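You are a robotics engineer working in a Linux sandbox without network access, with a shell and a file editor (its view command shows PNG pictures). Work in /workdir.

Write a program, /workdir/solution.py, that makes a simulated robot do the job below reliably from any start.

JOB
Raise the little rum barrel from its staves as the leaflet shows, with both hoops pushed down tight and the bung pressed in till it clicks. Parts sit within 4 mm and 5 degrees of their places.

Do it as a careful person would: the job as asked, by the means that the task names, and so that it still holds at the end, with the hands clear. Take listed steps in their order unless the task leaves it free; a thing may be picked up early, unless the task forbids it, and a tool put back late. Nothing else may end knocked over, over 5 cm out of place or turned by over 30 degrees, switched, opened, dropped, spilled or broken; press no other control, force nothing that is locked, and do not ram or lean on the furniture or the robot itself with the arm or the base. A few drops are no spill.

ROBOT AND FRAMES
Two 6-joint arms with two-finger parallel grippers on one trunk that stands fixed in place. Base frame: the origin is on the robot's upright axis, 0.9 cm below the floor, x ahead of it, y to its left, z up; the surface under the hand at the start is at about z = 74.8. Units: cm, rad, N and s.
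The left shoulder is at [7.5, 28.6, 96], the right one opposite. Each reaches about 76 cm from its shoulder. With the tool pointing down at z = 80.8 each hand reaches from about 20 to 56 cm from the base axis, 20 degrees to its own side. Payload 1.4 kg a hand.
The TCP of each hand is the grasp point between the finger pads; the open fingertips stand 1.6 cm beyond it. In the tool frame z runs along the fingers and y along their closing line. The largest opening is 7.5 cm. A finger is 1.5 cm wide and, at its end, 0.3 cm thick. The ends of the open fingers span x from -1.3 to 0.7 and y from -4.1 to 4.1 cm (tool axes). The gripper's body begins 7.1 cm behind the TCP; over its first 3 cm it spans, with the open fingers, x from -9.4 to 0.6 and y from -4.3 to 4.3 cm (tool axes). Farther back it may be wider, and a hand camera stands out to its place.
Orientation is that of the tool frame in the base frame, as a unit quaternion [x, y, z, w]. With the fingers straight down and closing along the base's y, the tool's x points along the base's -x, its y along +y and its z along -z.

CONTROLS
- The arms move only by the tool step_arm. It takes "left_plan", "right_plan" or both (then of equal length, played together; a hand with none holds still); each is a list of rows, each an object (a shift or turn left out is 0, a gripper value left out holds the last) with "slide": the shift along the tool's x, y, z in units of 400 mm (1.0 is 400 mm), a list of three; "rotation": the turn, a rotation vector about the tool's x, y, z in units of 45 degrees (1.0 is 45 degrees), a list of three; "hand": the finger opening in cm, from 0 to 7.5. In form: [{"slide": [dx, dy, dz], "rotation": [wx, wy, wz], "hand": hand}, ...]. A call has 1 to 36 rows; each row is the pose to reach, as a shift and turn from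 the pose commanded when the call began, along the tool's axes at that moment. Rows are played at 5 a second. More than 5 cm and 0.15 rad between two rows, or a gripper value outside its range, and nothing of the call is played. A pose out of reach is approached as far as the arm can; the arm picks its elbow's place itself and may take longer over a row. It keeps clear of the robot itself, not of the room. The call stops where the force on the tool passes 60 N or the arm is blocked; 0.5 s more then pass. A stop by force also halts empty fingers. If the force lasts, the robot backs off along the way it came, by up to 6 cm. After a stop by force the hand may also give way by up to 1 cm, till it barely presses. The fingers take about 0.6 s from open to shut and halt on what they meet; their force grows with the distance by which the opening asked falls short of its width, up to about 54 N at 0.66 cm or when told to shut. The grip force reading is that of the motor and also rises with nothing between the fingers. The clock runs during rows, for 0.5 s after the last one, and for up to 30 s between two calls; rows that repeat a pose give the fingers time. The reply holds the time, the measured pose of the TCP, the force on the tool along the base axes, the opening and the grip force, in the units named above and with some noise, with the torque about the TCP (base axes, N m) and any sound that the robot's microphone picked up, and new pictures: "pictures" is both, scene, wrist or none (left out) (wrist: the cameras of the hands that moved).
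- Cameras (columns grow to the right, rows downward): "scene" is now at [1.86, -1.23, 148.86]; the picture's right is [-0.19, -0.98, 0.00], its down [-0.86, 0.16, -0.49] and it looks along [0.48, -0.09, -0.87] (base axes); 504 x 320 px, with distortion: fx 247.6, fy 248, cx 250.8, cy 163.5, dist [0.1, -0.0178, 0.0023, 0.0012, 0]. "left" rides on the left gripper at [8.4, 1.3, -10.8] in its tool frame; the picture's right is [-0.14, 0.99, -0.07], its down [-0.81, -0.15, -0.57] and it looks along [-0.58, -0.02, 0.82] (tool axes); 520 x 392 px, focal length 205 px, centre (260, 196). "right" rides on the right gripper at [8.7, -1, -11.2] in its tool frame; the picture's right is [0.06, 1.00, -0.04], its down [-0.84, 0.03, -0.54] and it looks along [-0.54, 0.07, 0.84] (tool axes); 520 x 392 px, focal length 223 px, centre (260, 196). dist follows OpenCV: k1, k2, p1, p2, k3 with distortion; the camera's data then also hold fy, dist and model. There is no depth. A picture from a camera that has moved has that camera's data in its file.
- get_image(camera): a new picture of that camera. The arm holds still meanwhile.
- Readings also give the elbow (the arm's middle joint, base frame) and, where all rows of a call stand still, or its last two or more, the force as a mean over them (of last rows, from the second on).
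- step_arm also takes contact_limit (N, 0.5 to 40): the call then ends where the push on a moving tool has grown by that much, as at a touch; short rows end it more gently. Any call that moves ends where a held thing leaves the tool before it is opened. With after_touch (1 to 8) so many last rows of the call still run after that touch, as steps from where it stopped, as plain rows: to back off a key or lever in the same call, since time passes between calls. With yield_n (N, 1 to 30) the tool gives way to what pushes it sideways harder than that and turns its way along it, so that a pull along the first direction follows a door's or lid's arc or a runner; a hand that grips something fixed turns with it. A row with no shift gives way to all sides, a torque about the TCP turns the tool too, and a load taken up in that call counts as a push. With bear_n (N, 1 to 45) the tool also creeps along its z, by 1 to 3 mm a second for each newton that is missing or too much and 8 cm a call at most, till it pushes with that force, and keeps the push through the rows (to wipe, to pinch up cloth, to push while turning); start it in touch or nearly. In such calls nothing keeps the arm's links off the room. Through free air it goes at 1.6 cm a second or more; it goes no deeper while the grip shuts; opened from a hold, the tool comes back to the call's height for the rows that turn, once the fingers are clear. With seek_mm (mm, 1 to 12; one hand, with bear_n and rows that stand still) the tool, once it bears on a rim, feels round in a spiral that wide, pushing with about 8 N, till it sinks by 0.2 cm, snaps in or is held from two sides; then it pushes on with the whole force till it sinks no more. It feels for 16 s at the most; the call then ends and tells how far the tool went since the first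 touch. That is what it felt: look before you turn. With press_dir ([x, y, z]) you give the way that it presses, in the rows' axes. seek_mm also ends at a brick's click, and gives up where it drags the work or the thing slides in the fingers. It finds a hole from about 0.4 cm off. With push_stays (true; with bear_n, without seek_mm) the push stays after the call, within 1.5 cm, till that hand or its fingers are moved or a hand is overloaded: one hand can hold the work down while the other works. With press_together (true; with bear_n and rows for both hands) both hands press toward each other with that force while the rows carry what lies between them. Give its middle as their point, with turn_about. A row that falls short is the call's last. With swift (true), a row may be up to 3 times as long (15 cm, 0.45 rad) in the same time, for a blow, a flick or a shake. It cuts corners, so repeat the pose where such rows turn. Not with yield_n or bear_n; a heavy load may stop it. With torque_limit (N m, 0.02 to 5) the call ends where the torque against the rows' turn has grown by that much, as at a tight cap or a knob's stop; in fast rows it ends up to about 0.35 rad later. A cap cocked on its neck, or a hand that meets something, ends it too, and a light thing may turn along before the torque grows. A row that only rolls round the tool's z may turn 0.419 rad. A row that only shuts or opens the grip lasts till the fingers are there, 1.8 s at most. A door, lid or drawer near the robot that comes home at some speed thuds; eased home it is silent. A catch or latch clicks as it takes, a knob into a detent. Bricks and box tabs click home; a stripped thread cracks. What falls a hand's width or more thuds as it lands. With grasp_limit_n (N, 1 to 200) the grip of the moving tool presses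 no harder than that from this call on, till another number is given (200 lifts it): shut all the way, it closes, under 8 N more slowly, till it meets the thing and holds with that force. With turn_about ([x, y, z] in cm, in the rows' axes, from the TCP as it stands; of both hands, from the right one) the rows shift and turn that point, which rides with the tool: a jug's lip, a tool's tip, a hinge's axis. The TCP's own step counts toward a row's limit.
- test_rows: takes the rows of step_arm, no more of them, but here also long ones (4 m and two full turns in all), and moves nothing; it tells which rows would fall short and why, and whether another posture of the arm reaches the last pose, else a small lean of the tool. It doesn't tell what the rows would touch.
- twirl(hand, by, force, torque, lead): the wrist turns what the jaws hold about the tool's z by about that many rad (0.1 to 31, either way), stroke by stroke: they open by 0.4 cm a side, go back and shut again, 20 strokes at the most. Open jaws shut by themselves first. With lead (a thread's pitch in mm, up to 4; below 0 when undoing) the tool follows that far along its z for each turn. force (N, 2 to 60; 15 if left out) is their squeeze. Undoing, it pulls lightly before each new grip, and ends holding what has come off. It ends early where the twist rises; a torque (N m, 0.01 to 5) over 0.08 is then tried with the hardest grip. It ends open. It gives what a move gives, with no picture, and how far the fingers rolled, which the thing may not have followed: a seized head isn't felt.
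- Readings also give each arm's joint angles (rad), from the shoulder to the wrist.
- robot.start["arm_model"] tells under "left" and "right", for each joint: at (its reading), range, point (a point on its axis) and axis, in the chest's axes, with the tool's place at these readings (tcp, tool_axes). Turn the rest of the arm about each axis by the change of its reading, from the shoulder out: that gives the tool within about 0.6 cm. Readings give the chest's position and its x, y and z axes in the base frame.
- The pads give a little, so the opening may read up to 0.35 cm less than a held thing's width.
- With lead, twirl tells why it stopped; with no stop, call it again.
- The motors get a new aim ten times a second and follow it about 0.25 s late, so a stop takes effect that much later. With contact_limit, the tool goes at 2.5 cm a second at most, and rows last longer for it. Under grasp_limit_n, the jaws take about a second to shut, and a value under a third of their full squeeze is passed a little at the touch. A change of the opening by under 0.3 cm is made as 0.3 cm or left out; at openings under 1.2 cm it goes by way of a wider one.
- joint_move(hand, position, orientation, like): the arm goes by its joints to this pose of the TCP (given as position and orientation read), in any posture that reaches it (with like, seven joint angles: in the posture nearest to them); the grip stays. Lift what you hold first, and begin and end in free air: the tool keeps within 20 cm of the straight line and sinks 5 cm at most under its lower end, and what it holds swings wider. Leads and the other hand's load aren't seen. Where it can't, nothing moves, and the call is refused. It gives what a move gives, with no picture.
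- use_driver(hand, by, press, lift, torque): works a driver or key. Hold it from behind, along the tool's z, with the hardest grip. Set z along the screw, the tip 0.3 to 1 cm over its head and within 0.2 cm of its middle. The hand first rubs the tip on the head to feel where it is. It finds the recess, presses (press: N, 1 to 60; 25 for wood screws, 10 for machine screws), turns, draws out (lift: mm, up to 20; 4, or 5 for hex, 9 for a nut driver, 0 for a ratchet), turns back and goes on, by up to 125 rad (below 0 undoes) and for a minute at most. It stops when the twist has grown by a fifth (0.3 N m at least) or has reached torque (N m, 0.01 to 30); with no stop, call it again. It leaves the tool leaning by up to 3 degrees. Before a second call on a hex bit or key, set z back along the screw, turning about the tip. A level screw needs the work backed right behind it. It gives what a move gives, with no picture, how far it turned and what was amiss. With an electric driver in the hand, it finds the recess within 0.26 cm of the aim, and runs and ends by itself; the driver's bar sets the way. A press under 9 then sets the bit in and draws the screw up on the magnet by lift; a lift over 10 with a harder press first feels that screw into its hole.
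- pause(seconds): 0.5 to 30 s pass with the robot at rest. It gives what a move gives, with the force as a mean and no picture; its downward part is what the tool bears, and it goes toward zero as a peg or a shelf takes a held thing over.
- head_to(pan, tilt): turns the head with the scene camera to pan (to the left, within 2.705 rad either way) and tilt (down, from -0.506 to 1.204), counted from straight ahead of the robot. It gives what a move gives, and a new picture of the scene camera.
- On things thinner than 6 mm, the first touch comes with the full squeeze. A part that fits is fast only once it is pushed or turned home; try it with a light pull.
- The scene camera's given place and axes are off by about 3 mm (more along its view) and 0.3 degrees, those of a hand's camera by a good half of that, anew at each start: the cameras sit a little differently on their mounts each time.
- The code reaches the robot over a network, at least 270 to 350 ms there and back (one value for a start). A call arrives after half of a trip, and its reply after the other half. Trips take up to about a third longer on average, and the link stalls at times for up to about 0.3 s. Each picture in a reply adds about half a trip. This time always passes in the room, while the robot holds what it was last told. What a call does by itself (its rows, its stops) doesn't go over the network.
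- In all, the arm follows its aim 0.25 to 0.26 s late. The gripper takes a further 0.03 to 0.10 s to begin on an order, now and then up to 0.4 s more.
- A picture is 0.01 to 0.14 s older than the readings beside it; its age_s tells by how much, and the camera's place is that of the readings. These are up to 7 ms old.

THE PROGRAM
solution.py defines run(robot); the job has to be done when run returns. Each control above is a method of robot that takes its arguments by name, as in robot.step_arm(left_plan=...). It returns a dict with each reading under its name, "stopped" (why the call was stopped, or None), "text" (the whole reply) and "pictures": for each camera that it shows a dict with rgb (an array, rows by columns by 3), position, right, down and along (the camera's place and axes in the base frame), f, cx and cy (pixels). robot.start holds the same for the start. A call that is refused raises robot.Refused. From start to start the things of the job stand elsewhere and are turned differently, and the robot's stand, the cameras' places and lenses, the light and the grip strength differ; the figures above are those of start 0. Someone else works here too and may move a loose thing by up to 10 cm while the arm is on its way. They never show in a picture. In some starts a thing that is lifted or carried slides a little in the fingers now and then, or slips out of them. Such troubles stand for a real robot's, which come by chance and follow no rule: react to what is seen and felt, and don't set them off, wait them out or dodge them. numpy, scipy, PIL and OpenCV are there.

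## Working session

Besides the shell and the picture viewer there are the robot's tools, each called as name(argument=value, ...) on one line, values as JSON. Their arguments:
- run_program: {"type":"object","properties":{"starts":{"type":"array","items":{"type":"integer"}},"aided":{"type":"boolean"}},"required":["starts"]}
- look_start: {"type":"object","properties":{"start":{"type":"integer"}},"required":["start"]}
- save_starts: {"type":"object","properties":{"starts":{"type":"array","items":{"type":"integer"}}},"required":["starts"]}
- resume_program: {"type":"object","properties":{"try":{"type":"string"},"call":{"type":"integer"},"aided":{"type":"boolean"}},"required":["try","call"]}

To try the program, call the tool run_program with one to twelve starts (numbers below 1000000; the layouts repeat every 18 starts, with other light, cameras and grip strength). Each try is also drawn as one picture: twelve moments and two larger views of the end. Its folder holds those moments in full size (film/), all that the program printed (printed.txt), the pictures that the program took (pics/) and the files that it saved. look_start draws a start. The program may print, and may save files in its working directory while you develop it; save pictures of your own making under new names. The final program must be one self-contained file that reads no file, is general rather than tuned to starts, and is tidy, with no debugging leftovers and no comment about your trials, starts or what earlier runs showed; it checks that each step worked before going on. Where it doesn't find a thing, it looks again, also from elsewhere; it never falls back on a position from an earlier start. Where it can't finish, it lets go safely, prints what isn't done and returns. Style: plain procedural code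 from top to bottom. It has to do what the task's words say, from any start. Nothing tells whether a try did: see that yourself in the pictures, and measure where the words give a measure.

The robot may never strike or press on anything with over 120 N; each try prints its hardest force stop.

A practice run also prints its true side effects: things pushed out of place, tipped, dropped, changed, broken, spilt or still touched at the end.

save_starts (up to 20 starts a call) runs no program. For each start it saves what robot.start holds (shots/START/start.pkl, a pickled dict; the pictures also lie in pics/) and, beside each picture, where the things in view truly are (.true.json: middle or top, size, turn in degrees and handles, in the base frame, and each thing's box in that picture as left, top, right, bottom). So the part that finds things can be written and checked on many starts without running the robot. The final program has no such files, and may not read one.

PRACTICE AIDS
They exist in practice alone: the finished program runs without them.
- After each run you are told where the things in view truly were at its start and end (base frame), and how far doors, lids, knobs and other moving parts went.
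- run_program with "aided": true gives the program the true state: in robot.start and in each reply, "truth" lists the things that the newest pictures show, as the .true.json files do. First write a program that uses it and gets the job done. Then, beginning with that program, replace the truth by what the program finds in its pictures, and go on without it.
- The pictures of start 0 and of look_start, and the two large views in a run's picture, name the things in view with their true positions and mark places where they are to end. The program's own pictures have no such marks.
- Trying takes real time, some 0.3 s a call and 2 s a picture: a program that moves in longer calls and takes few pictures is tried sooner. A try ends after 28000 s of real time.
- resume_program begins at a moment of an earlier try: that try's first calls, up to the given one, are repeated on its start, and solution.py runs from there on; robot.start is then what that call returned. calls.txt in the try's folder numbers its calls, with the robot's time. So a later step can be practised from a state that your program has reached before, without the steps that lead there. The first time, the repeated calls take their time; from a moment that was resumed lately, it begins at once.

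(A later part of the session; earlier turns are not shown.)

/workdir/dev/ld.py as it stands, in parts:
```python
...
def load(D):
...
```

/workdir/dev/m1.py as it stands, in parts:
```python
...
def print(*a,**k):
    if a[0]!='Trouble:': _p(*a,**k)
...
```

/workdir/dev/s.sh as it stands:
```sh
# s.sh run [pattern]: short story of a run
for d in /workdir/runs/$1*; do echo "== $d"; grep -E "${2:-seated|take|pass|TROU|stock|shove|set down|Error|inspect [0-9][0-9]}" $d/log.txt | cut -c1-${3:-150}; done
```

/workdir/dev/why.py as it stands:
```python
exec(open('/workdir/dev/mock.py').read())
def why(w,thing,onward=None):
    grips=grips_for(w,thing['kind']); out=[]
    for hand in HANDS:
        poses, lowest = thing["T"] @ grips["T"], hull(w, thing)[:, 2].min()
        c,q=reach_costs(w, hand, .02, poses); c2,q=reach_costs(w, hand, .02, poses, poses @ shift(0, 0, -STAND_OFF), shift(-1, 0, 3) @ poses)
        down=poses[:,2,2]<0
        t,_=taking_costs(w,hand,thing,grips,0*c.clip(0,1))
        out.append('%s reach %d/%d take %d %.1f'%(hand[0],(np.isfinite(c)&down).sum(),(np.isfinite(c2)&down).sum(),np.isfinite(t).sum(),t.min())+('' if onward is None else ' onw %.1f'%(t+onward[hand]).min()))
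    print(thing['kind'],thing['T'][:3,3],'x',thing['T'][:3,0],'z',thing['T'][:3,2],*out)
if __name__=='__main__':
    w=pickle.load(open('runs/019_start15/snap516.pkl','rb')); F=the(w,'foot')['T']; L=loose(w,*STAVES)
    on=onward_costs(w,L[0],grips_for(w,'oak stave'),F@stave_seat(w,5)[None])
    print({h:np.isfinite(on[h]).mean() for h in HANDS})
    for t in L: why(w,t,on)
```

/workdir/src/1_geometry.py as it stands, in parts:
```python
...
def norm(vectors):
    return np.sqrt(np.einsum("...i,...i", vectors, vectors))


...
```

```bash
cd /workdir && awk '$1>=160 && $1<=214' runs/037_start23*/log.txt | grep -v "steer\|   look" | sed 's/stops so far.*//' | cut -c1-170; awk '$1>=983 && $1<=999' runs/037_start22*/log.txt | sed 's/stops so far.*//' | cut -c1-170
```

```text
160      . r [ 22.77 -69.39 100.06] op 0.00 F [-1  2 -1] e [-2  0  6  4 -6  0]
162      . r [ 50.27 -61.66  98.19] op 0.00 F [-7  3 -2] e [ 0 -2  3 -1 -6 -2]
164      . r [ 50.15 -53.57  94.68] op 0.00 F [-1 -1  2] e [  2  -9   7 -10  -7  -8]
166      . r [ 32.71 -42.8  106.56] op 0.00 F [2 0 2] e [-1 -4 -3  2 -6  1]
166 stock foot:85 leaf:0 stav:93 stav:82 head:96 oak :90 oak :96 oak :86 oak :88 oak :93 oak :95 oak :75 tap :80 bung:96 wide:80 smal:77 bung:92
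166 placing [0.79  inf]
166 take oak stave [56.05 -6.4  75.21] left costs [ inf  9.3  inf 10.5  8.3  inf 11.9  inf] grip [-3.64 -0.16  8.71] [ 0.4   0.1  -0.91] 7.40
167      . l [53.73  6.46 81.87] op 7.36 F [-6  1  2] e [-3 -9  5  6  2 -1]
169      . l [54.01  3.58 80.48] op 7.36 F [-4  1  1] e [ 1 -9  7  2  2  4]
171      . l [54.15  1.9  79.4 ] op 7.36 F [-6  2  3] e [ 0 -8 13 -4  0 -2]
173      . l [54.29  1.86 79.4 ] op 7.36 F [-7  3  2] e [-1  1 -6 13 -3 -1]
175      . l [54.48 -0.44 79.32] op 7.36 F [-8  3  2] e [ 1 -5  9 -1  4  2]
176      . l [54.73 -0.55 79.29] op 1.55 F [-2  0  0] e [  1   5 -10   1   3   1]
177      . l [54.42 -0.43 84.84] op 1.55 F [-2 -1 -2] e [-2  3  9  7  0 -6]
178   inspect 1 0.90 0.90 [-0.    0.    0.    0.1   0.27  0.06]
178 SNAP held real 333 s, clock 381, cpu 49, size 1.047
178 pass left [ 0.31  0.07  1.92  0.61  1.52 -1.02] [-0.38 -0.24 -4.06] [-0.01  1.   -0.1 ]
179      . l [44.07 20.87 95.93] op 1.55 F [4 0 0] e [ 2  1  2  2 -1  1]
180   inspect 1 0.94 0.94 [-0.    0.   -0.   -0.01 -0.03 -0.01]
181      . r [53.55  0.9  92.88] op 3.50 F [-8 -4  0] e [-187 -181   79  158  156  146]
182      . r [48.81 12.52 88.69] op 3.50 F [-1 -1  1] e [  2  -7   5 -11   9   5]
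184   inspect 1 0.89 0.89 [ 0.    0.   -0.01 -0.08  0.05  0.05]
185      . r [48.54 14.28 87.52] op 3.50 F [-8 -5  1] e [ 0  1 -2 -4  2 -5]
188      . r [48.11 16.73 86.14] op 3.50 F [-9 -7  1] e [ 0 -8  8  1  3 -6]
191      . r [48.19 16.89 86.19] op 1.25 F [-3 -3  0] e [ 1 -5  4 -5  3 -4]
192      . l [44.13 20.94 96.09] op 3.46 F [ 2 -1  1] e [ 1 -4  3 -2  5  3]
193      . l [ 41.71  21.93 100.29] op 3.46 F [ 0  0 -1] e [3 2 1 0 4 2]
195   inspect 1 0.93 0.93 [-0.01  0.02  0.02  0.02  0.09 -0.08]
195 SNAP held real 369 s, clock 414, cpu 51, size 1.047
195 TROUBLE no hand can bring the oak stave to its place 4 ['attempt', 'raise_stave', 'bring', 'fetch']
195 SNAP step stave 2 real 371 s, clock 414, cpu 52, size 1.047
196      . l [ 32.55  42.78 106.41] op 3.46 F [ 1 -1 -1] e [ 4 -8  6  0  4 -2]
197      . r [ 52.84 -23.79 100.19] op 1.25 F [ 8 -1  1] e [ 482  505 -267 -380 -367 -331]
198      . r [ 32.6  -42.78 106.15] op 1.25 F [3 0 0] e [ 2 -4 12 -3  0 -2]
199      . l [ 35.47  28.2  101.46] op 0.00 F [3 3 2] e [-1 -4 -3  0  2 -5]
201      . l [26.75 36.26 98.3 ] op 0.00 F [-3 -1 -3] e [-4  5  0  4  0 -1]
203      . l [52.74  4.55 98.74] op 0.00 F [-1  1  0] e [ 4 -9  8 -4  3 10]
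205      . l [ 49.09  36.22 100.48] op 0.00 F [ 5 -1  2] e [-1 -2  6  4  1 -4]
207      . l [ 46.55  46.09 102.81] op 0.00 F [4 0 3] e [ 1  4  0  0 -4 -6]
209      . l [ 31.33  49.39 105.53] op 0.00 F [2 0 1] e [ -1 -11   4   2  -3  -5]
211      . l [ 32.69  42.88 106.12] op 0.00 F [-3 -1 -3] e [-2  1  8 -4 -5 -7]
211 stock foot:85 leaf:0 stav:93 stav:64 head:97 oak :96 oak :96 oak :0 oak :88 oak :94 oak :96 oak :87 oak :74 bung:0 wide:0 smal:75 bung:0
211 SNAP step stave 1 real 430 s, clock 472, cpu 56, size 1.047
212      . l [ 36.59  31.01 101.16] op 0.00 F [0 0 0] e [ 0 -4  6 -9  4  2]
214      . l [23.91 37.55 97.03] op 0.00 F [-4 -2 -4] e [-1  7  3 -1 -5  1]
983      . r [ 32.68 -43.09 106.55] op 0.00 F [3 0 3] e [-1 -3 -2 -2 14 15] 
983     look lllllllllrrrrrrrrr oak  86/191 foot 86/922 oak  80/215 tap  77/303 stav 82/818
983 stock foot:86 leaf:0 stav:76 stav:82 head:94 oak :96 oak :81 oak :59 oak :73 oak :77 tap :77 oak :80 oak :86 bung:94 wide:72 smal:77 bung:92
983 placing [ inf 0.94]
983 take oak stave [ 68.26 -15.26  74.38] right costs [ inf 13.1] grip [-3.08 -2.18  6.04] [ 0.51  0.83 -0.25] 6.00
984      . r [ 60.05 -19.53  80.63] op 5.95 F [ 1 -1  1] e [-16   6 -14   9   2   2] 
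985     look r smal 77/94 oak  97/105
986      . r [ 62.68 -19.85  78.88] op 5.95 F [0 0 0] e [-15  12 -28   9   0   0] 
987     look r smal 74/89 oak  95/95
987   steer right miss 0.99 [ 0.37 -0.7   0.59] [0.41 0.42 0.68]
988      . r [ 62.61 -19.91  78.93] op 5.95 F [ 5  1 -3] e [-15  10 -23   4   5   2] 
989     look r smal 76/92 oak  97/97
989   steer right miss 0.96 [ 0.58 -0.55  0.53] [0.52 0.86 0.67]
990      . r [ 63.92 -19.84  77.62] op 5.95 F [-6 -1  2] e [ -7  11 -20   7  10   4] 
991     look r smal 73/84 oak  96/90
991   steer right miss 0.48 [ 0.18 -0.32  0.31] [0.4  0.65 0.55]
992      . r [ 63.98 -19.8   77.68] op 5.95 F [ 3  4 -1] e [ -6   8 -19   8   1   0] 
993     look r smal 72/82 oak  96/90
993   steer right miss 0.49 [ 0.1  -0.32  0.35] [0.17 0.25 0.25]
994      . r [ 65.86 -20.65  77.64] op 5.95 F [-5 -2  2] e [-12  10 -20   7   5   2] 
995      . r [ 65.89 -20.68  77.66] op 0.00 F [-2  0  2] e [-14  10 -25  16   1  -2] 
996      . r [ 65.92 -20.67  77.66] op 5.90 F [-4 -1  1] e [-13  11 -28  18   1  -2] 
997      . r [ 62.36 -20.56  80.35] op 5.90 F [ 6  2 -2] e [-15  14 -22  12   2   2] 
997 TROUBLE the right hand missed its grip on the oak stave 7 ['attempt', 'raise_stave', 'bring', 'fetch', 'pick_up', 'take', 'close_on']
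997 SNAP step stave 8 real 1670 s, clock 1875, cpu 125, size 0.941
998      . r [ 32.73 -42.9  106.41] op 5.90 F [ 4 -1  4] e [ 1 -6  7 -7  5 14] 
999      . l [ 36.28  29.56 103.27] op 0.00 F [4 2 1] e [ 2 -4 -3  3  9  3] 
```

```bash
cd /workdir && cat > dev/tr.py <<'E'
# tr.py run_start from to : truth moves between looks
import sys,glob,pickle,numpy as np,os
a=sys.argv[1].split('_'); D=sorted(glob.glob('/workdir/runs/%03d_*start%s'%(int(a[0]),a[1])))[0]
lo,hi=(int(sys.argv[2]),int(sys.argv[3])) if len(sys.argv)>2 else (0,99999)
last={}
for n in sorted(int(os.path.basename(f)[:-4]) for f in glob.glob(D+'/looks/*.pkl')):
    if n>hi: break
    for t in pickle.load(open(D+'/looks/%d.pkl'%n,'rb'))['truth']:
        p=np.array(t.get('middle',t.get('top',[0,0,0]))); k=t['name']
        if k in last and n>=lo and np.linalg.norm(p-last[k][1])>0.6 and 'oak' not in k: print(last[k][0],n,k,last[k][1],p)
        last[k]=(n,p)
E
python3 dev/tr.py 37_23 166 215; python3 dev/lk.py 37_23 3 1 180l 184l 184r 195l 195r 190r
```

```text
(no output)
```

View /workdir/pics/m.png

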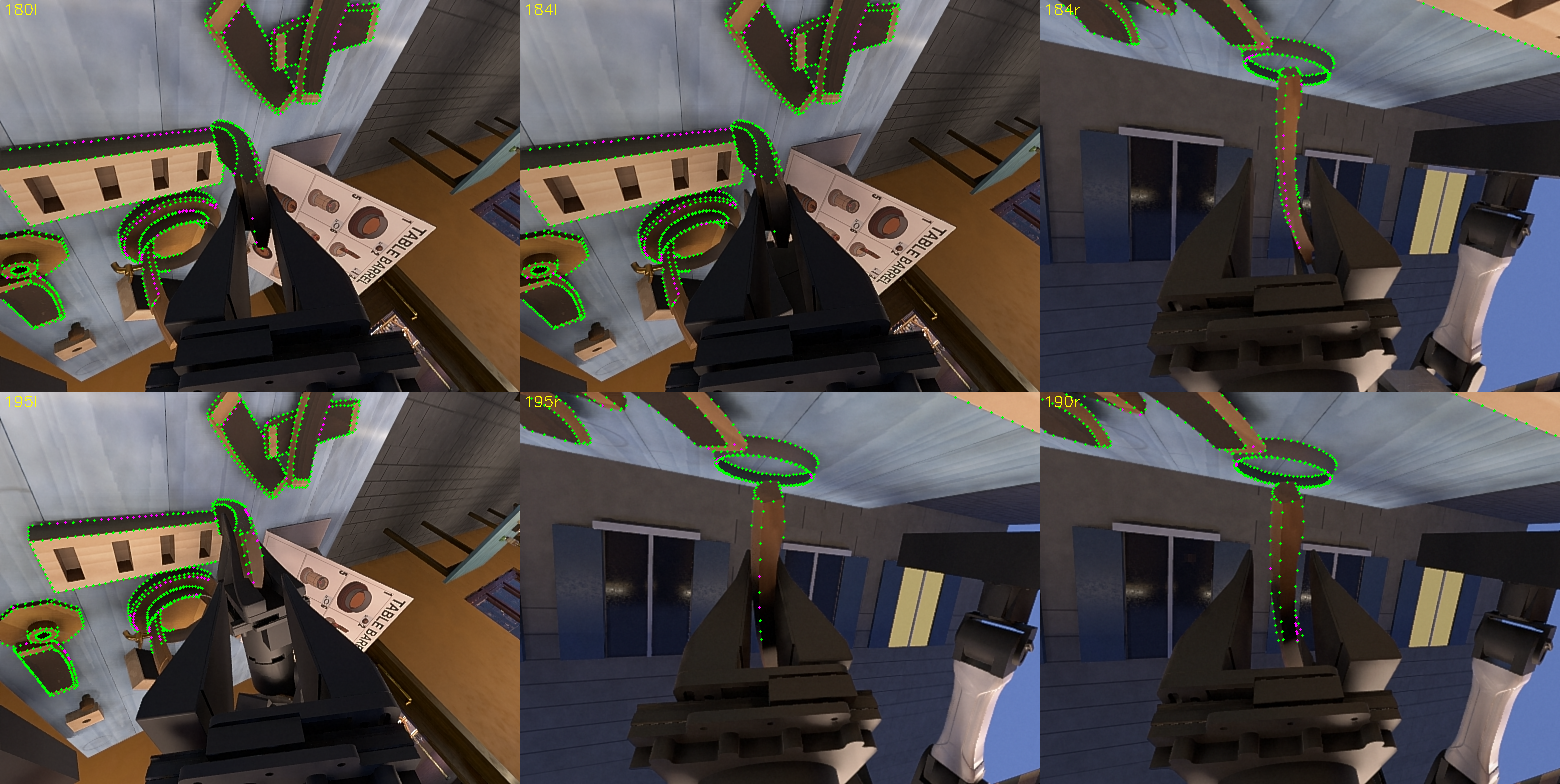

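```bash
cd /workdir && python3 dev/tr.py 37_23 | head -20; python3 - <<'E'
import pickle,glob,numpy as np
np.set_printoptions(precision=2,suppress=True)
D=glob.glob('/workdir/runs/037_start23*')[0]
for n in (166,195,211):
    L=pickle.load(open(D+'/looks/%d.pkl'%n,'rb'))
    print(n,[(t['kind'][:4],None if t['T'] is None else t['T'][:3,3].round(1).tolist(),t['seat']) for t in L['things'] if t['kind'] in('foot','tap stave','head') or t['T'] is not None and t['T'][2,3]>80])
    print([ (t['name'],t.get('middle')) for t in L['truth'] if 'foot' in t['name'] or 'tap' in t['name']])
E
python3 dev/lk.py 37_23 3 1 200l 204l 206l
```

```text
166 [('foot', [44.0, -6.5, 74.8], 'foot'), ('head', [24.4, -2.8, 74.7], None), ('tap ', [37.8, -4.6, 85.3], 0)]
[('barrel foot', None), ('tap stave', None)]
195 [('foot', [44.0, -6.5, 74.8], 'foot'), ('head', [24.4, -2.8, 74.7], None), ('oak ', [47.4, 18.7, 89.7], None), ('tap ', [37.8, -4.6, 85.2], 0)]
[('barrel foot', None), ('tap stave', None)]
211 [('foot', [44.0, -6.5, 74.8], 'foot'), ('head', [24.4, -2.8, 74.7], None), ('oak ', [35.9, -44.2, 107.9], None), ('oak ', [37.6, -4.5, 88.0], None)]
[('barrel foot', None), ('tap stave', None)]Traceback (most recent call last):
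  File "/workdir/dev/lk.py", line 15, in <module>
    a,_,crop=a.partition(':'); n=int(a.rstrip('lr-')); w,V=load_look(D,n)
                                                           ~~~~~~~~~^^^^^
  File "/workdir/dev/lk.py", line 4, in load_look
    d=pickle.load(open(f'{D}/looks/{n}.pkl','rb')); w=dict(d,dice=np.random.default_rng(0),dbg=[]); w['doubt']=w['doubt'].astype(float); V=[]; w['inside']=d['inside'].astype(np.float32) if 'inside' in d else pickle.load(open(glob.glob(D+'/snap*')[0],'rb'))['inside']
                  ~~~~^^^^^^^^^^^^^^^^^^^^^^^^^^^
FileNotFoundError: [Errno 2] No such file or directory: '/workdir/runs/037_start23/looks/200.pkl'
```

View /workdir/pics/m.png

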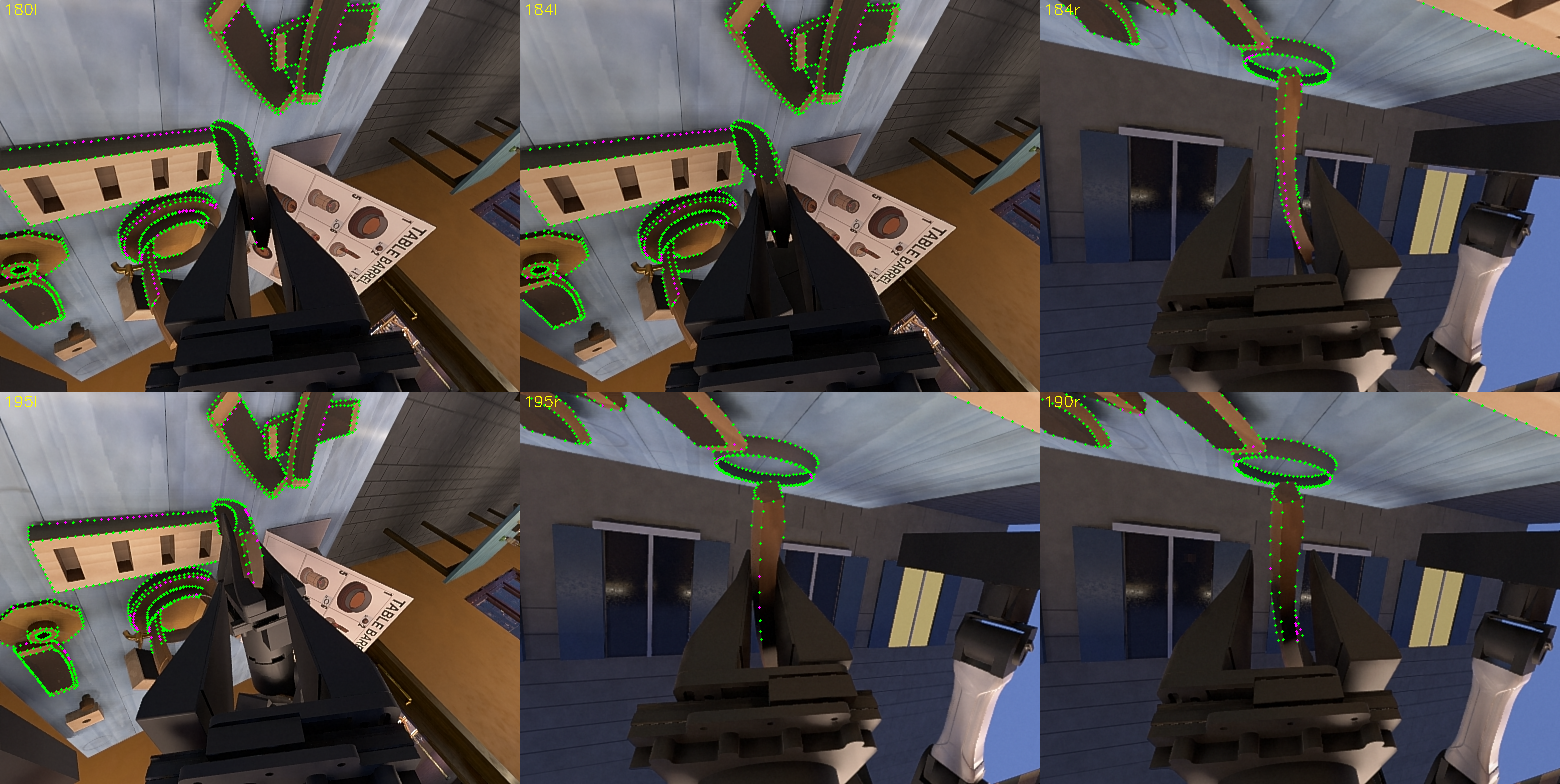

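```bash
cd /workdir && python3 - <<'E'
import pickle,glob
D=glob.glob('/workdir/runs/037_start23*')[0]
L=pickle.load(open(D+'/looks/211.pkl','rb'))
print([t for t in L['truth'] if 'tap' in t['name']]); print([t['name'] for t in L['truth']])
E
sed -n 13,25p dev/lk.py; awk '$1>=211' runs/037_start23*/log.txt | grep -E "SNAP|TROU|stock|take|set d" | cut -c1-150 | head -12
```

```text
[{'name': 'tap stave', 'centre': [36.9, -4.1, 84.8], 'size': [5.2, 6.1, 16.4], 'yaw': -107.0, 'tilt': 2, 'foot_top_z': [76.5, 93.1]}]
['barrel foot', 'tap stave', 'oak stave', 'oak stave', 'oak stave', 'oak stave', 'small hoop', 'barrel head', 'stave block']
    D=rundir(sys.argv[1]); ims=[]; sc=float(sys.argv[3])
    for a in sys.argv[4:]:
        a,_,crop=a.partition(':'); n=int(a.rstrip('lr-')); w,V=load_look(D,n)
        for v in V:
            if a.rstrip('-')[-1] in 'lr' and v['hand'][0]!=a.rstrip('-')[-1]: continue
            im=dev_overlay(w,v,sc) if a[-1]!='-' else cv2.resize(v['rgb'][...,::-1],None,fx=sc,fy=sc,interpolation=cv2.INTER_CUBIC)
            if crop: c=[int(sc*int(x)) for x in crop.split(',')]; im=im[c[1]:c[3],c[0]:c[2]].copy()
            cv2.putText(im,str(n)+v['hand'][0],(3,14),0,.5,(0,255,255)); ims.append(im)
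    sheet(ims,int(sys.argv[2]))
211 stock foot:85 leaf:0 stav:93 stav:64 head:97 oak :96 oak :96 oak :0 oak :88 oak :94 oak :96 oak :87 oak :74 bung:0 wide:0 smal:75 bung:0
211 SNAP step stave 1 real 430 s, clock 472, cpu 56, size 1.047
224 stock foot:83 leaf:0 stav:93 stav:38 head:91 oak :0 oak :96 oak :0 oak :92 oak :95 oak :96 oak :89 oak :66 bung:0 wide:0 smal:75 bung:0
224 TROUBLE no tap stave was found 2 ['attempt', 'recover']
224 SNAP step stave 1 real 473 s, clock 513, cpu 57, size 1.047
237 stock foot:88 leaf:0 stav:92 stav:69 head:94 oak :97 oak :94 oak :0 oak :92 oak :95 oak :95 oak :86 oak :74 bung:0 wide:0 smal:76 bung:0
237 TROUBLE no tap stave was found 2 ['attempt', 'recover']
237 SNAP step stave 1 real 516 s, clock 553, cpu 59, size 1.047
250 stock foot:86 leaf:0 stav:89 stav:69 head:97 oak :95 oak :96 oak :0 oak :90 oak :94 oak :96 oak :88 oak :0 bung:0 wide:0 smal:76 bung:0
250 TROUBLE no tap stave was found 2 ['attempt', 'recover']
250 SNAP step stave 1 real 559 s, clock 594, cpu 61, size 1.047
250 SNAP held real 560 s, clock 594, cpu 62, size 1.047
```

```bash
cd /workdir && sed -i "s/t.get('middle',t.get('top',\[0,0,0\]))/t['centre']/" dev/tr.py && python3 dev/tr.py 37_23 0 400 | head; sh dev/s.sh 037 "TROU" 130 | sed "s/ [0-9] \[.*//" | awk 'NR<=70' | cut -c1-100; cat dev/why2.py | head -20
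```

```text
38 41 stave block [ 40.8 -26.9  78.1] [40.4  9.  75.8]
41 41 stave block [40.4  9.  75.8] [ 40.8 -26.9  78.1]
41 44 stave block [ 40.8 -26.9  78.1] [40.4  9.  75.8]
44 44 stave block [40.4  9.  75.8] [ 40.8 -26.9  78.1]
44 47 stave block [ 40.8 -26.9  78.1] [40.4  9.  75.8]
47 47 stave block [40.4  9.  75.8] [ 40.8 -26.9  78.1]
47 49 stave block [ 40.8 -26.9  78.1] [40.4  9.  75.8]
49 49 stave block [40.4  9.  75.8] [ 40.8 -26.9  78.1]
49 53 stave block [ 40.8 -26.9  78.1] [40.4  9.  75.8]
53 53 stave block [40.4  9.  75.8] [ 40.8 -26.9  78.1]
== /workdir/runs/037_start18
1301 TROUBLE the wide hoop would not go down
1548 TROUBLE the wide hoop would not go down
== /workdir/runs/037_start21
914 TROUBLE the wide hoop is not where it was thought to be
956 TROUBLE no wide hoop was found
== /workdir/runs/037_start22
104 TROUBLE the left hand missed its grip on the tap stave
115 TROUBLE the left arm was stopped: stopped in row 1 (left hand): the force on the tool passed its
488 TROUBLE the oak stave is not where it was thought to be
942 TROUBLE the oak stave is not where it was thought to be
997 TROUBLE the right hand missed its grip on the oak stave
1024 TROUBLE no hand could take the oak stave as it lay
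1024 TROUBLE no hand could take the oak stave as it lay
1053 TROUBLE no hand could take the oak stave as it lay
== /workdir/runs/037_start23
133 TROUBLE the oak stave is not where it was thought to be
195 TROUBLE no hand can bring the oak stave to its place
224 TROUBLE no tap stave was found
237 TROUBLE no tap stave was found
250 TROUBLE no tap stave was found
290 TROUBLE the right hand missed its grip on the oak stave
307 TROUBLE no tap stave was found
== /workdir/runs/037_start32
46 TROUBLE the left arm was stopped: stopped in row 7 (left hand): the held thing left the tool; the
49 TROUBLE the oak stave slipped out of the left hand
107 TROUBLE the left hand missed its grip on the oak stave
107 TROUBLE out of the left arm's reach
107 TROUBLE out of the left arm's reach
== /workdir/runs/037_start34
100 TROUBLE the foot is not where it was thought to be
142 TROUBLE the foot's rivets were not to be seen
176 TROUBLE the foot's rivets were not to be seen
254 TROUBLE the foot's rivets were not to be seen
329 TROUBLE the foot's rivets were not to be seen
__name__='x'; exec(open('/workdir/dev/why.py').read())
def best(w,t):
    g=grips_for(w,t['kind']); return min(taking_costs(w,h,t,g,0)[0].min() for h in HANDS)
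for s in map(int,sys.argv[1:]):
    w,th=mock_world(s); L=[t for t in th if t['name']=='leaflet']; out=[]

    parts=[t for t in known(w) if not t['kind'].endswith(('block','leaflet'))]
    for t in parts:
        b=best(w,t)
        if b>4:
            keep=[(o,o['T']) for o in parts if o is not t and o['kind']!='foot']
            for o,_ in keep: o['T']=None
            b2=best(w,t)
            keep+=[(o,o['T']) for o in known(w,t)]
            for o,_ in keep: o['T']=None
            b3=best(w,t)
            for o,T in keep: o['T']=T
            out.append('   %s %s up%.1f yaw%d: %.1f %.1f %.1f'%(t['kind'],np.round(t['T'][:3,3]-[0,0,w['table']]),t['T'][2,0],np.degrees(np.arctan2(t['T'][1,2],t['T'][0,2])),b,b2,b3))
    print(s,'foot',np.round(the(w,'foot')['T'][:2,3]),'\n'+'\n'.join(out))
```

```bash
cd /workdir && sed -i "s/and 'oak' not in k/and 'oak' not in k and 'stave block' not in k/" dev/tr.py; awk '$1>=124 && $1<=133' runs/037_start23*/log.txt | cut -c1-150; echo; awk '$1>=915 && $1<=942' runs/037_start22*/log.txt | grep -E "steer|seated" | cut -c1-120; echo; awk '$1>=36 && $1<=60' runs/037_start34*/log.txt | cut -c1-150; python3 dev/tr.py 37_34 0 110; sed -n 1,12p dev/lk.py | cut -c1-200
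```

```text
124     look lr *tap  80/155 foot 86/392 stav 98/166 head 91/33 oak  78/37
124   steer right miss 0.24 [-0.01  0.04  0.23] [-0.11  0.22  0.2 ]
125      . r [38.84 -5.42 92.67] op 2.38 F [-1  0  1] e [ 0 -8  2 -1 -1  0]
126      . r [38.98 -6.86 95.71] op 2.38 F [ 0  0 -2] e [ 2  0  4 -2  1  0]
128     look lr tap  84/179 foot 87/392 stav 98/171 head 86/31 oak  78/37
128 seated 0 [-0.1   1.48  0.6   0.2   0.07 -0.  ] 0.84
128 SNAP step stave 2 real 240 s, clock 230, cpu 41, size 1.046
129      . l [ 32.56  42.9  106.25] op 3.33 F [-1 -2 -4] e [-6 -2  6  1 -6 -4]
130      . r [ 39.01  -6.9  100.62] op 2.38 F [-6 -3 -3] e [-1  5 -4  4 -1  2]
131      . r [ 32.63 -43.1  106.53] op 2.38 F [ 3 -2  2] e [-8  1 -7  5 -3 -8]
131 placing [0.79  inf]
131 take oak stave [ 35.32 -68.31  78.83] right costs [ inf  9.3  inf 10.5  8.3  inf 11.9  inf  inf  8.3] grip [-0.04  0.   -2.68] [-0.97  0.   -0.25]
132      . r [ 36.17 -66.94  83.63] op 7.06 F [ 2 -2  2] e [ 0 -2  3 -2 -3  2]
133     look r oak  7/61 wide 75/98
133 TROUBLE the oak stave is not where it was thought to be 8 ['attempt', 'raise_stave', 'bring', 'fetch', 'pick_up', 'take', 'approach', 'confirm']
133 SNAP step stave 2 real 254 s, clock 253, cpu 43, size 1.046

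915   steer left miss 0.19 [ 0.02  0.14 -0.11] [ 0.23 -0.02  0.16]
918   steer left miss 0.16 [ 0.08  0.06 -0.11] [ 0.08 -0.09 -0.49]
921   steer left miss 0.22 [-0.04  0.01  0.21] [-0.04  0.    0.68]
924   steer left miss 0.17 [-0.09 -0.04  0.13] [0.04 0.08 0.12]
927   steer left miss 0.29 [-0.13  0.22 -0.11] [ 0.54  0.61 -0.07]
930   steer left miss 0.23 [-0.09  0.2   0.04] [ 0.22  0.2  -0.22]
933   steer left miss 0.24 [-0.05  0.05  0.22] [-0.32 -0.03  0.07]
937 seated 6 [ 0.48  1.52  0.33  0.14 -0.04 -0.02] 0.81

38     look lllllllllrrrrrrrrr foot 84/3302 tap  84/483 head 95/511 oak  89/367 oak  90/637
38 stock foot:84 leaf:0 stav:98 stav:77 head:95 oak :90 oak :92 oak :86 tap :84 oak :89 oak :83 oak :89 oak :57 bung:90 wide:71 smal:78 bung:91
38 SNAP step foot real 106 s, clock 42, cpu 33, size 0.994
38 site [41.25  0.26] []
38 band view 0 -1.41 left
39      . l [49.67  2.65 89.9 ] op 0.00 F [2 1 2] e [ -3 -88 -40 -12 -48  42]
40      . l [47.98  3.63 83.97] op 0.00 F [4 1 0] e [ 0  1 -2 13 -2 -9]
41     look l foot 86/293 oak  92/53 oak  82/127 stav 75/71 oak  22/40
41 band view 1 -1.50 left
42      . l [45.95  4.91 82.99] op 0.00 F [ 1  0 -2] e [-3  3  3 -2 -3 -8]
43     look l foot 90/287 oak  96/29 tap  83/25 oak  93/98 oak  81/141
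43 band view 2 -1.70 left
44      . l [31.9   0.54 86.36] op 0.00 F [ 0 -1  1] e [  66 -115  -61   28  -20   12]
45      . l [31.3   4.32 80.75] op 0.00 F [ 1 -1  0] e [ 1  2  3 -3  1 -3]
46     look l tap  84/36 foot 86/285 head 94/96 stav 64/42 oak  90/36
46 band view 3 -1.85 left
47      . l [33.93 -3.04 82.14] op 0.00 F [ 0 -2 -1] e [ 4  3  0  1  1 -1]
48     look l foot 83/289 head 79/36 stav 88/110 bung 83/50 oak  86/34
48 band view 4 -1.92 right
49      . l [ 40.93  36.67 101.74] op 0.00 F [-3 -1 -3] e [ 228   63  173 -371  -50   63]
50      . l [ 32.73  42.91 106.34] op 0.00 F [ 1  0 -1] e [ 3 -4  7 -6  2 -1]
51      . r [44.46 -7.47 84.7 ] op 0.00 F [1 0 2] e [ -25  -39 -129   16   19  -98]
52      . r [39.29 -8.85 79.41] op 0.00 F [0 0 2] e [-3  5  1 -2 -4 -2]
53     look r foot 83/280 stav 58/103 stav 90/28 oak  62/41 oak  32/66
53 band view 5 -1.77 right
54      . r [43.41 -5.28 83.2 ] op 0.00 F [0 0 0] e [-2  1  2  4 -2  2]
55     look r foot 82/295 oak  92/60 tap  91/81 oak  87/48 oak  77/28
55 band view 6 -1.57 right
56      . r [49.72 -3.27 83.44] op 0.00 F [0 0 3] e [  4 -16  -4  18  16  14]
57     look r foot 8/311 oak  4/42 oak  95/97 stav 72/59 tap  80/76
57 band view 7 -1.34 right
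58      . r [48.62  2.27 83.43] op 0.00 F [-8 -1  0] e [  1  -4   8 -11   0   6]
59     look r foot 5/270 oak  95/61 oak  80/45 stav 84/91 head 2/46
59 rivets [ 0.    0.31  0.61 12.71  0.    0.    0.    0.  ]
59 rivets off by [7.65]
59 SNAP step stave 1 real 178 s, clock 144, cpu 43, size 0.994
60      . r [ 32.65 -43.   106.44] op 0.00 F [ 0 -1  0] e [-2  1 -2  2 -3 -6]
60 placing [0.88 0.65]
60 take tap stave [26.75 13.24 76.26] left costs [ 8.9 13.8] grip [-0.63 -0.82 -5.33] [-0.02  1.   -0.1 ] 3.16
55 57 barrel foot [41.5  0.1 76.3] [36.8 -2.6 76.3]
55 57 leaflet [73.   3.7 86.6] [73.9  4.  86.6]
68 71 tap stave [26.2 12.6 76.5] [26.1 12.5 82.5]
71 74 tap stave [26.1 12.5 82.5] [ 41.1 -17.4  87.5]
94 100 tap stave [ 41.1 -17.4  87.5] [33.   1.7 88.6]
# lk.py run cols scale call[l|r][:x0,y0,x1,y1] ...
exec(open('/workdir/dev/ld.py').read())
def load_look(D,n):
    d=pickle.load(open(f'{D}/looks/{n}.pkl','rb')); w=dict(d,dice=np.random.default_rng(0),dbg=[]); w['doubt']=w['doubt'].astype(float); V=[]; w['inside']=d['inside'].astype(np.float32) if 'inside' in
    for v in d['views']:
        calls=[int(l.split()[0]) for l in open(D+'/calls.txt') if 'get_image' in l]; F=sorted(glob.glob(D+'/pics/*.png'),key=lambda f:int(f.split('/')[-1].split('_')[0]))
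        rgb=cv2.imread(F[calls.index(v['call'])-len(calls)])[...,::-1]
        V.append(new_view(w,v['hand'],dict(rgb=rgb,f=v['f'],cx=v['centre'][0]+.5,cy=v['centre'][1]+.5))|v)
    return w,V
def rundir(s): 
    a=s.split('_'); return sorted(glob.glob('/workdir/runs/%03d_*%s'%(int(a[0]),'start'+a[1] if len(a)>1 else '')))[0]
if __name__=='__main__':
```

```bash
cd /workdir && python3 - <<'E'
import glob,re
# last steer miss before each closing from the table
for f in sorted(glob.glob('/workdir/runs/03[0-7]*/log.txt')):
    L=open(f).read().split('\n'); out=[]; on=False
    for l in L:
        if ' take ' in l and 'costs' in l: on=True; m=None
        elif on and 'steer' in l: m=re.search(r'miss (\S+)',l).group(1)
        elif on and 'inspect' in l: out.append(m); on=False
        elif on and 'TROUBLE' in l: out.append('X%s'%m); on=False
    if out: print(f.split('/')[3],*out)
E
sed -n '/^def bung/,/^$/p' src/2_shapes.py; grep -n '"bung"' src/2_shapes.py; grep -n "^GROOVE\|^STAVE_END\|^BAND_H\|^HOOPS\|^WEIGHTS" src/*.py; sed -n 1,200p dev/mock.py | cut -c1-220 | head -60
```

```text
031_start15 0.19
032_start15 0.16
034_start20 0.09
034_start31 0.06
034_start32 0.11 0.36 0.13
037_start18 0.33 0.14 0.05 0.01 0.11 0.14 0.18 0.25 0.10 0.19
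037_start21 0.13 0.08 0.04 0.06 0.15 0.46 0.35 0.11 0.06
037_start22 0.13 X0.46 X0.37 0.04 0.40 0.58 0.09 0.15 0.27 0.06 0.18 XNone X0.49
037_start23 0.14 XNone 0.10
037_start32 X0.11 X28.30
037_start34 0.14 0.10 0.21
114:    "bung": solid([lathe([(0, 0), (0.62, 0), (0.62, 1.3), (1.26, 1.3), (1.26, 2.6), (1.06, 2.8), (0, 2.8)], WALNUT, 16)]),
119:WEIGHTS = {"oak stave": 0.5, "tap stave": 0.6, "foot": 4.5, "wide hoop": 0.7, "small hoop": 0.55, "head": 0.4, "bung": 0.1}      # N
src/2_shapes.py:81:GROOVE_HEIGHT, BAND_HEIGHT = 2.15, 4.92
src/2_shapes.py:83:HOOPS = {"wide hoop": (6.55, 6.27, 1.76), "small hoop": (6.07, 5.69, 1.48)}   # lower radius, upper radius, height
src/2_shapes.py:119:WEIGHTS = {"oak stave": 0.5, "tap stave": 0.6, "foot": 4.5, "wide hoop": 0.7, "small hoop": 0.55, "head": 0.4, "bung": 0.1}      # N
exec(open('/workdir/dev/ld.py').read())
# kinematic stand-in: the arms go exactly where they are aimed, looks confirm everything
class Mock:
    class Refused(Exception): pass
    def __init__(s,w): s.w=w; s.rows=0; s.calls=0; s.width=0
    def reply(s,h,q,op=None):
        r=dict(stopped=None,text='',pictures={}); s.calls+=1
        for k,a in s.w['arms'].items():
            T=tool_pose(k,q if k==h else a['read']); r[k+'_position']=T[:3,3]; r[k+'_orientation']=Rotation.from_matrix(T[:3,:3]).as_quat()
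            r[k+'_opening']=op if k==h and op is not None else a['opening']; r[k+'_wrist_force']=[0,0,0]
        return r
    def step_arm(s,left_plan=None,right_plan=None,**k):
        h='left' if left_plan else 'right'; rows=left_plan or right_plan; s.rows+=len(rows); op=rows[0].get('hand')
        return s.reply(h,s.w['arms'][h].get('aim',s.w['arms'][h]['read']),s.width if op==0 else op)
    def joint_move(s,hand,position,orientation): return s.reply(hand,joints_for(hand,pose(Rotation.from_quat(orientation).as_matrix(),position)))
def look(w,*hands,**k):
    w['robot'].pics=getattr(w['robot'],'pics',0)+len(hands)
    for t in w['things']: t['shown'],t['support']=100,.9
    return []
_close=close_on
def close_on(w,hand,thing,grips,number):
    w['robot'].width=grips['width'][number]; _close(w,hand,thing,grips,number); w['robot'].width=0
def lose(thing): pass
def look_around(w): pass
def dev_reply(*a): pass
_say=say
def say(*a):
    if not a[0].startswith((' ','SNAP','seated')) and VERB: _say(*a)
VERB=True
def mock_world(s):
    w,V,th=pickle.load(open(f'/tmp/det{s}.pkl','rb')); w['robot']=Mock(w); w['grips']={}; w['site chosen']=False
    for t in w['things']: t['sought']=2
    for h,a in w['arms'].items(): a.update(push=np.zeros(3),read=PARKED.copy(),command=tool_pose(h,PARKED),adrift=False)
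    return w,th
def inspect(w,thing,*eyes): return look(w,*eyes)
sys.excepthook=lambda t,v,tb: print(t.__name__,v,[(f.name,f.lineno) for f in traceback.extract_tb(tb,99)][-4:])

def find_rivets(w): the(w,'foot')['seat']='foot'
def find_on_barrel(w,thing): thing['T']=the(w,'foot')['T']@seat_of(w,thing['kind'])
def bear(w,hand,push,*poses): glide(w,hand,*poses); return 'snap'
```

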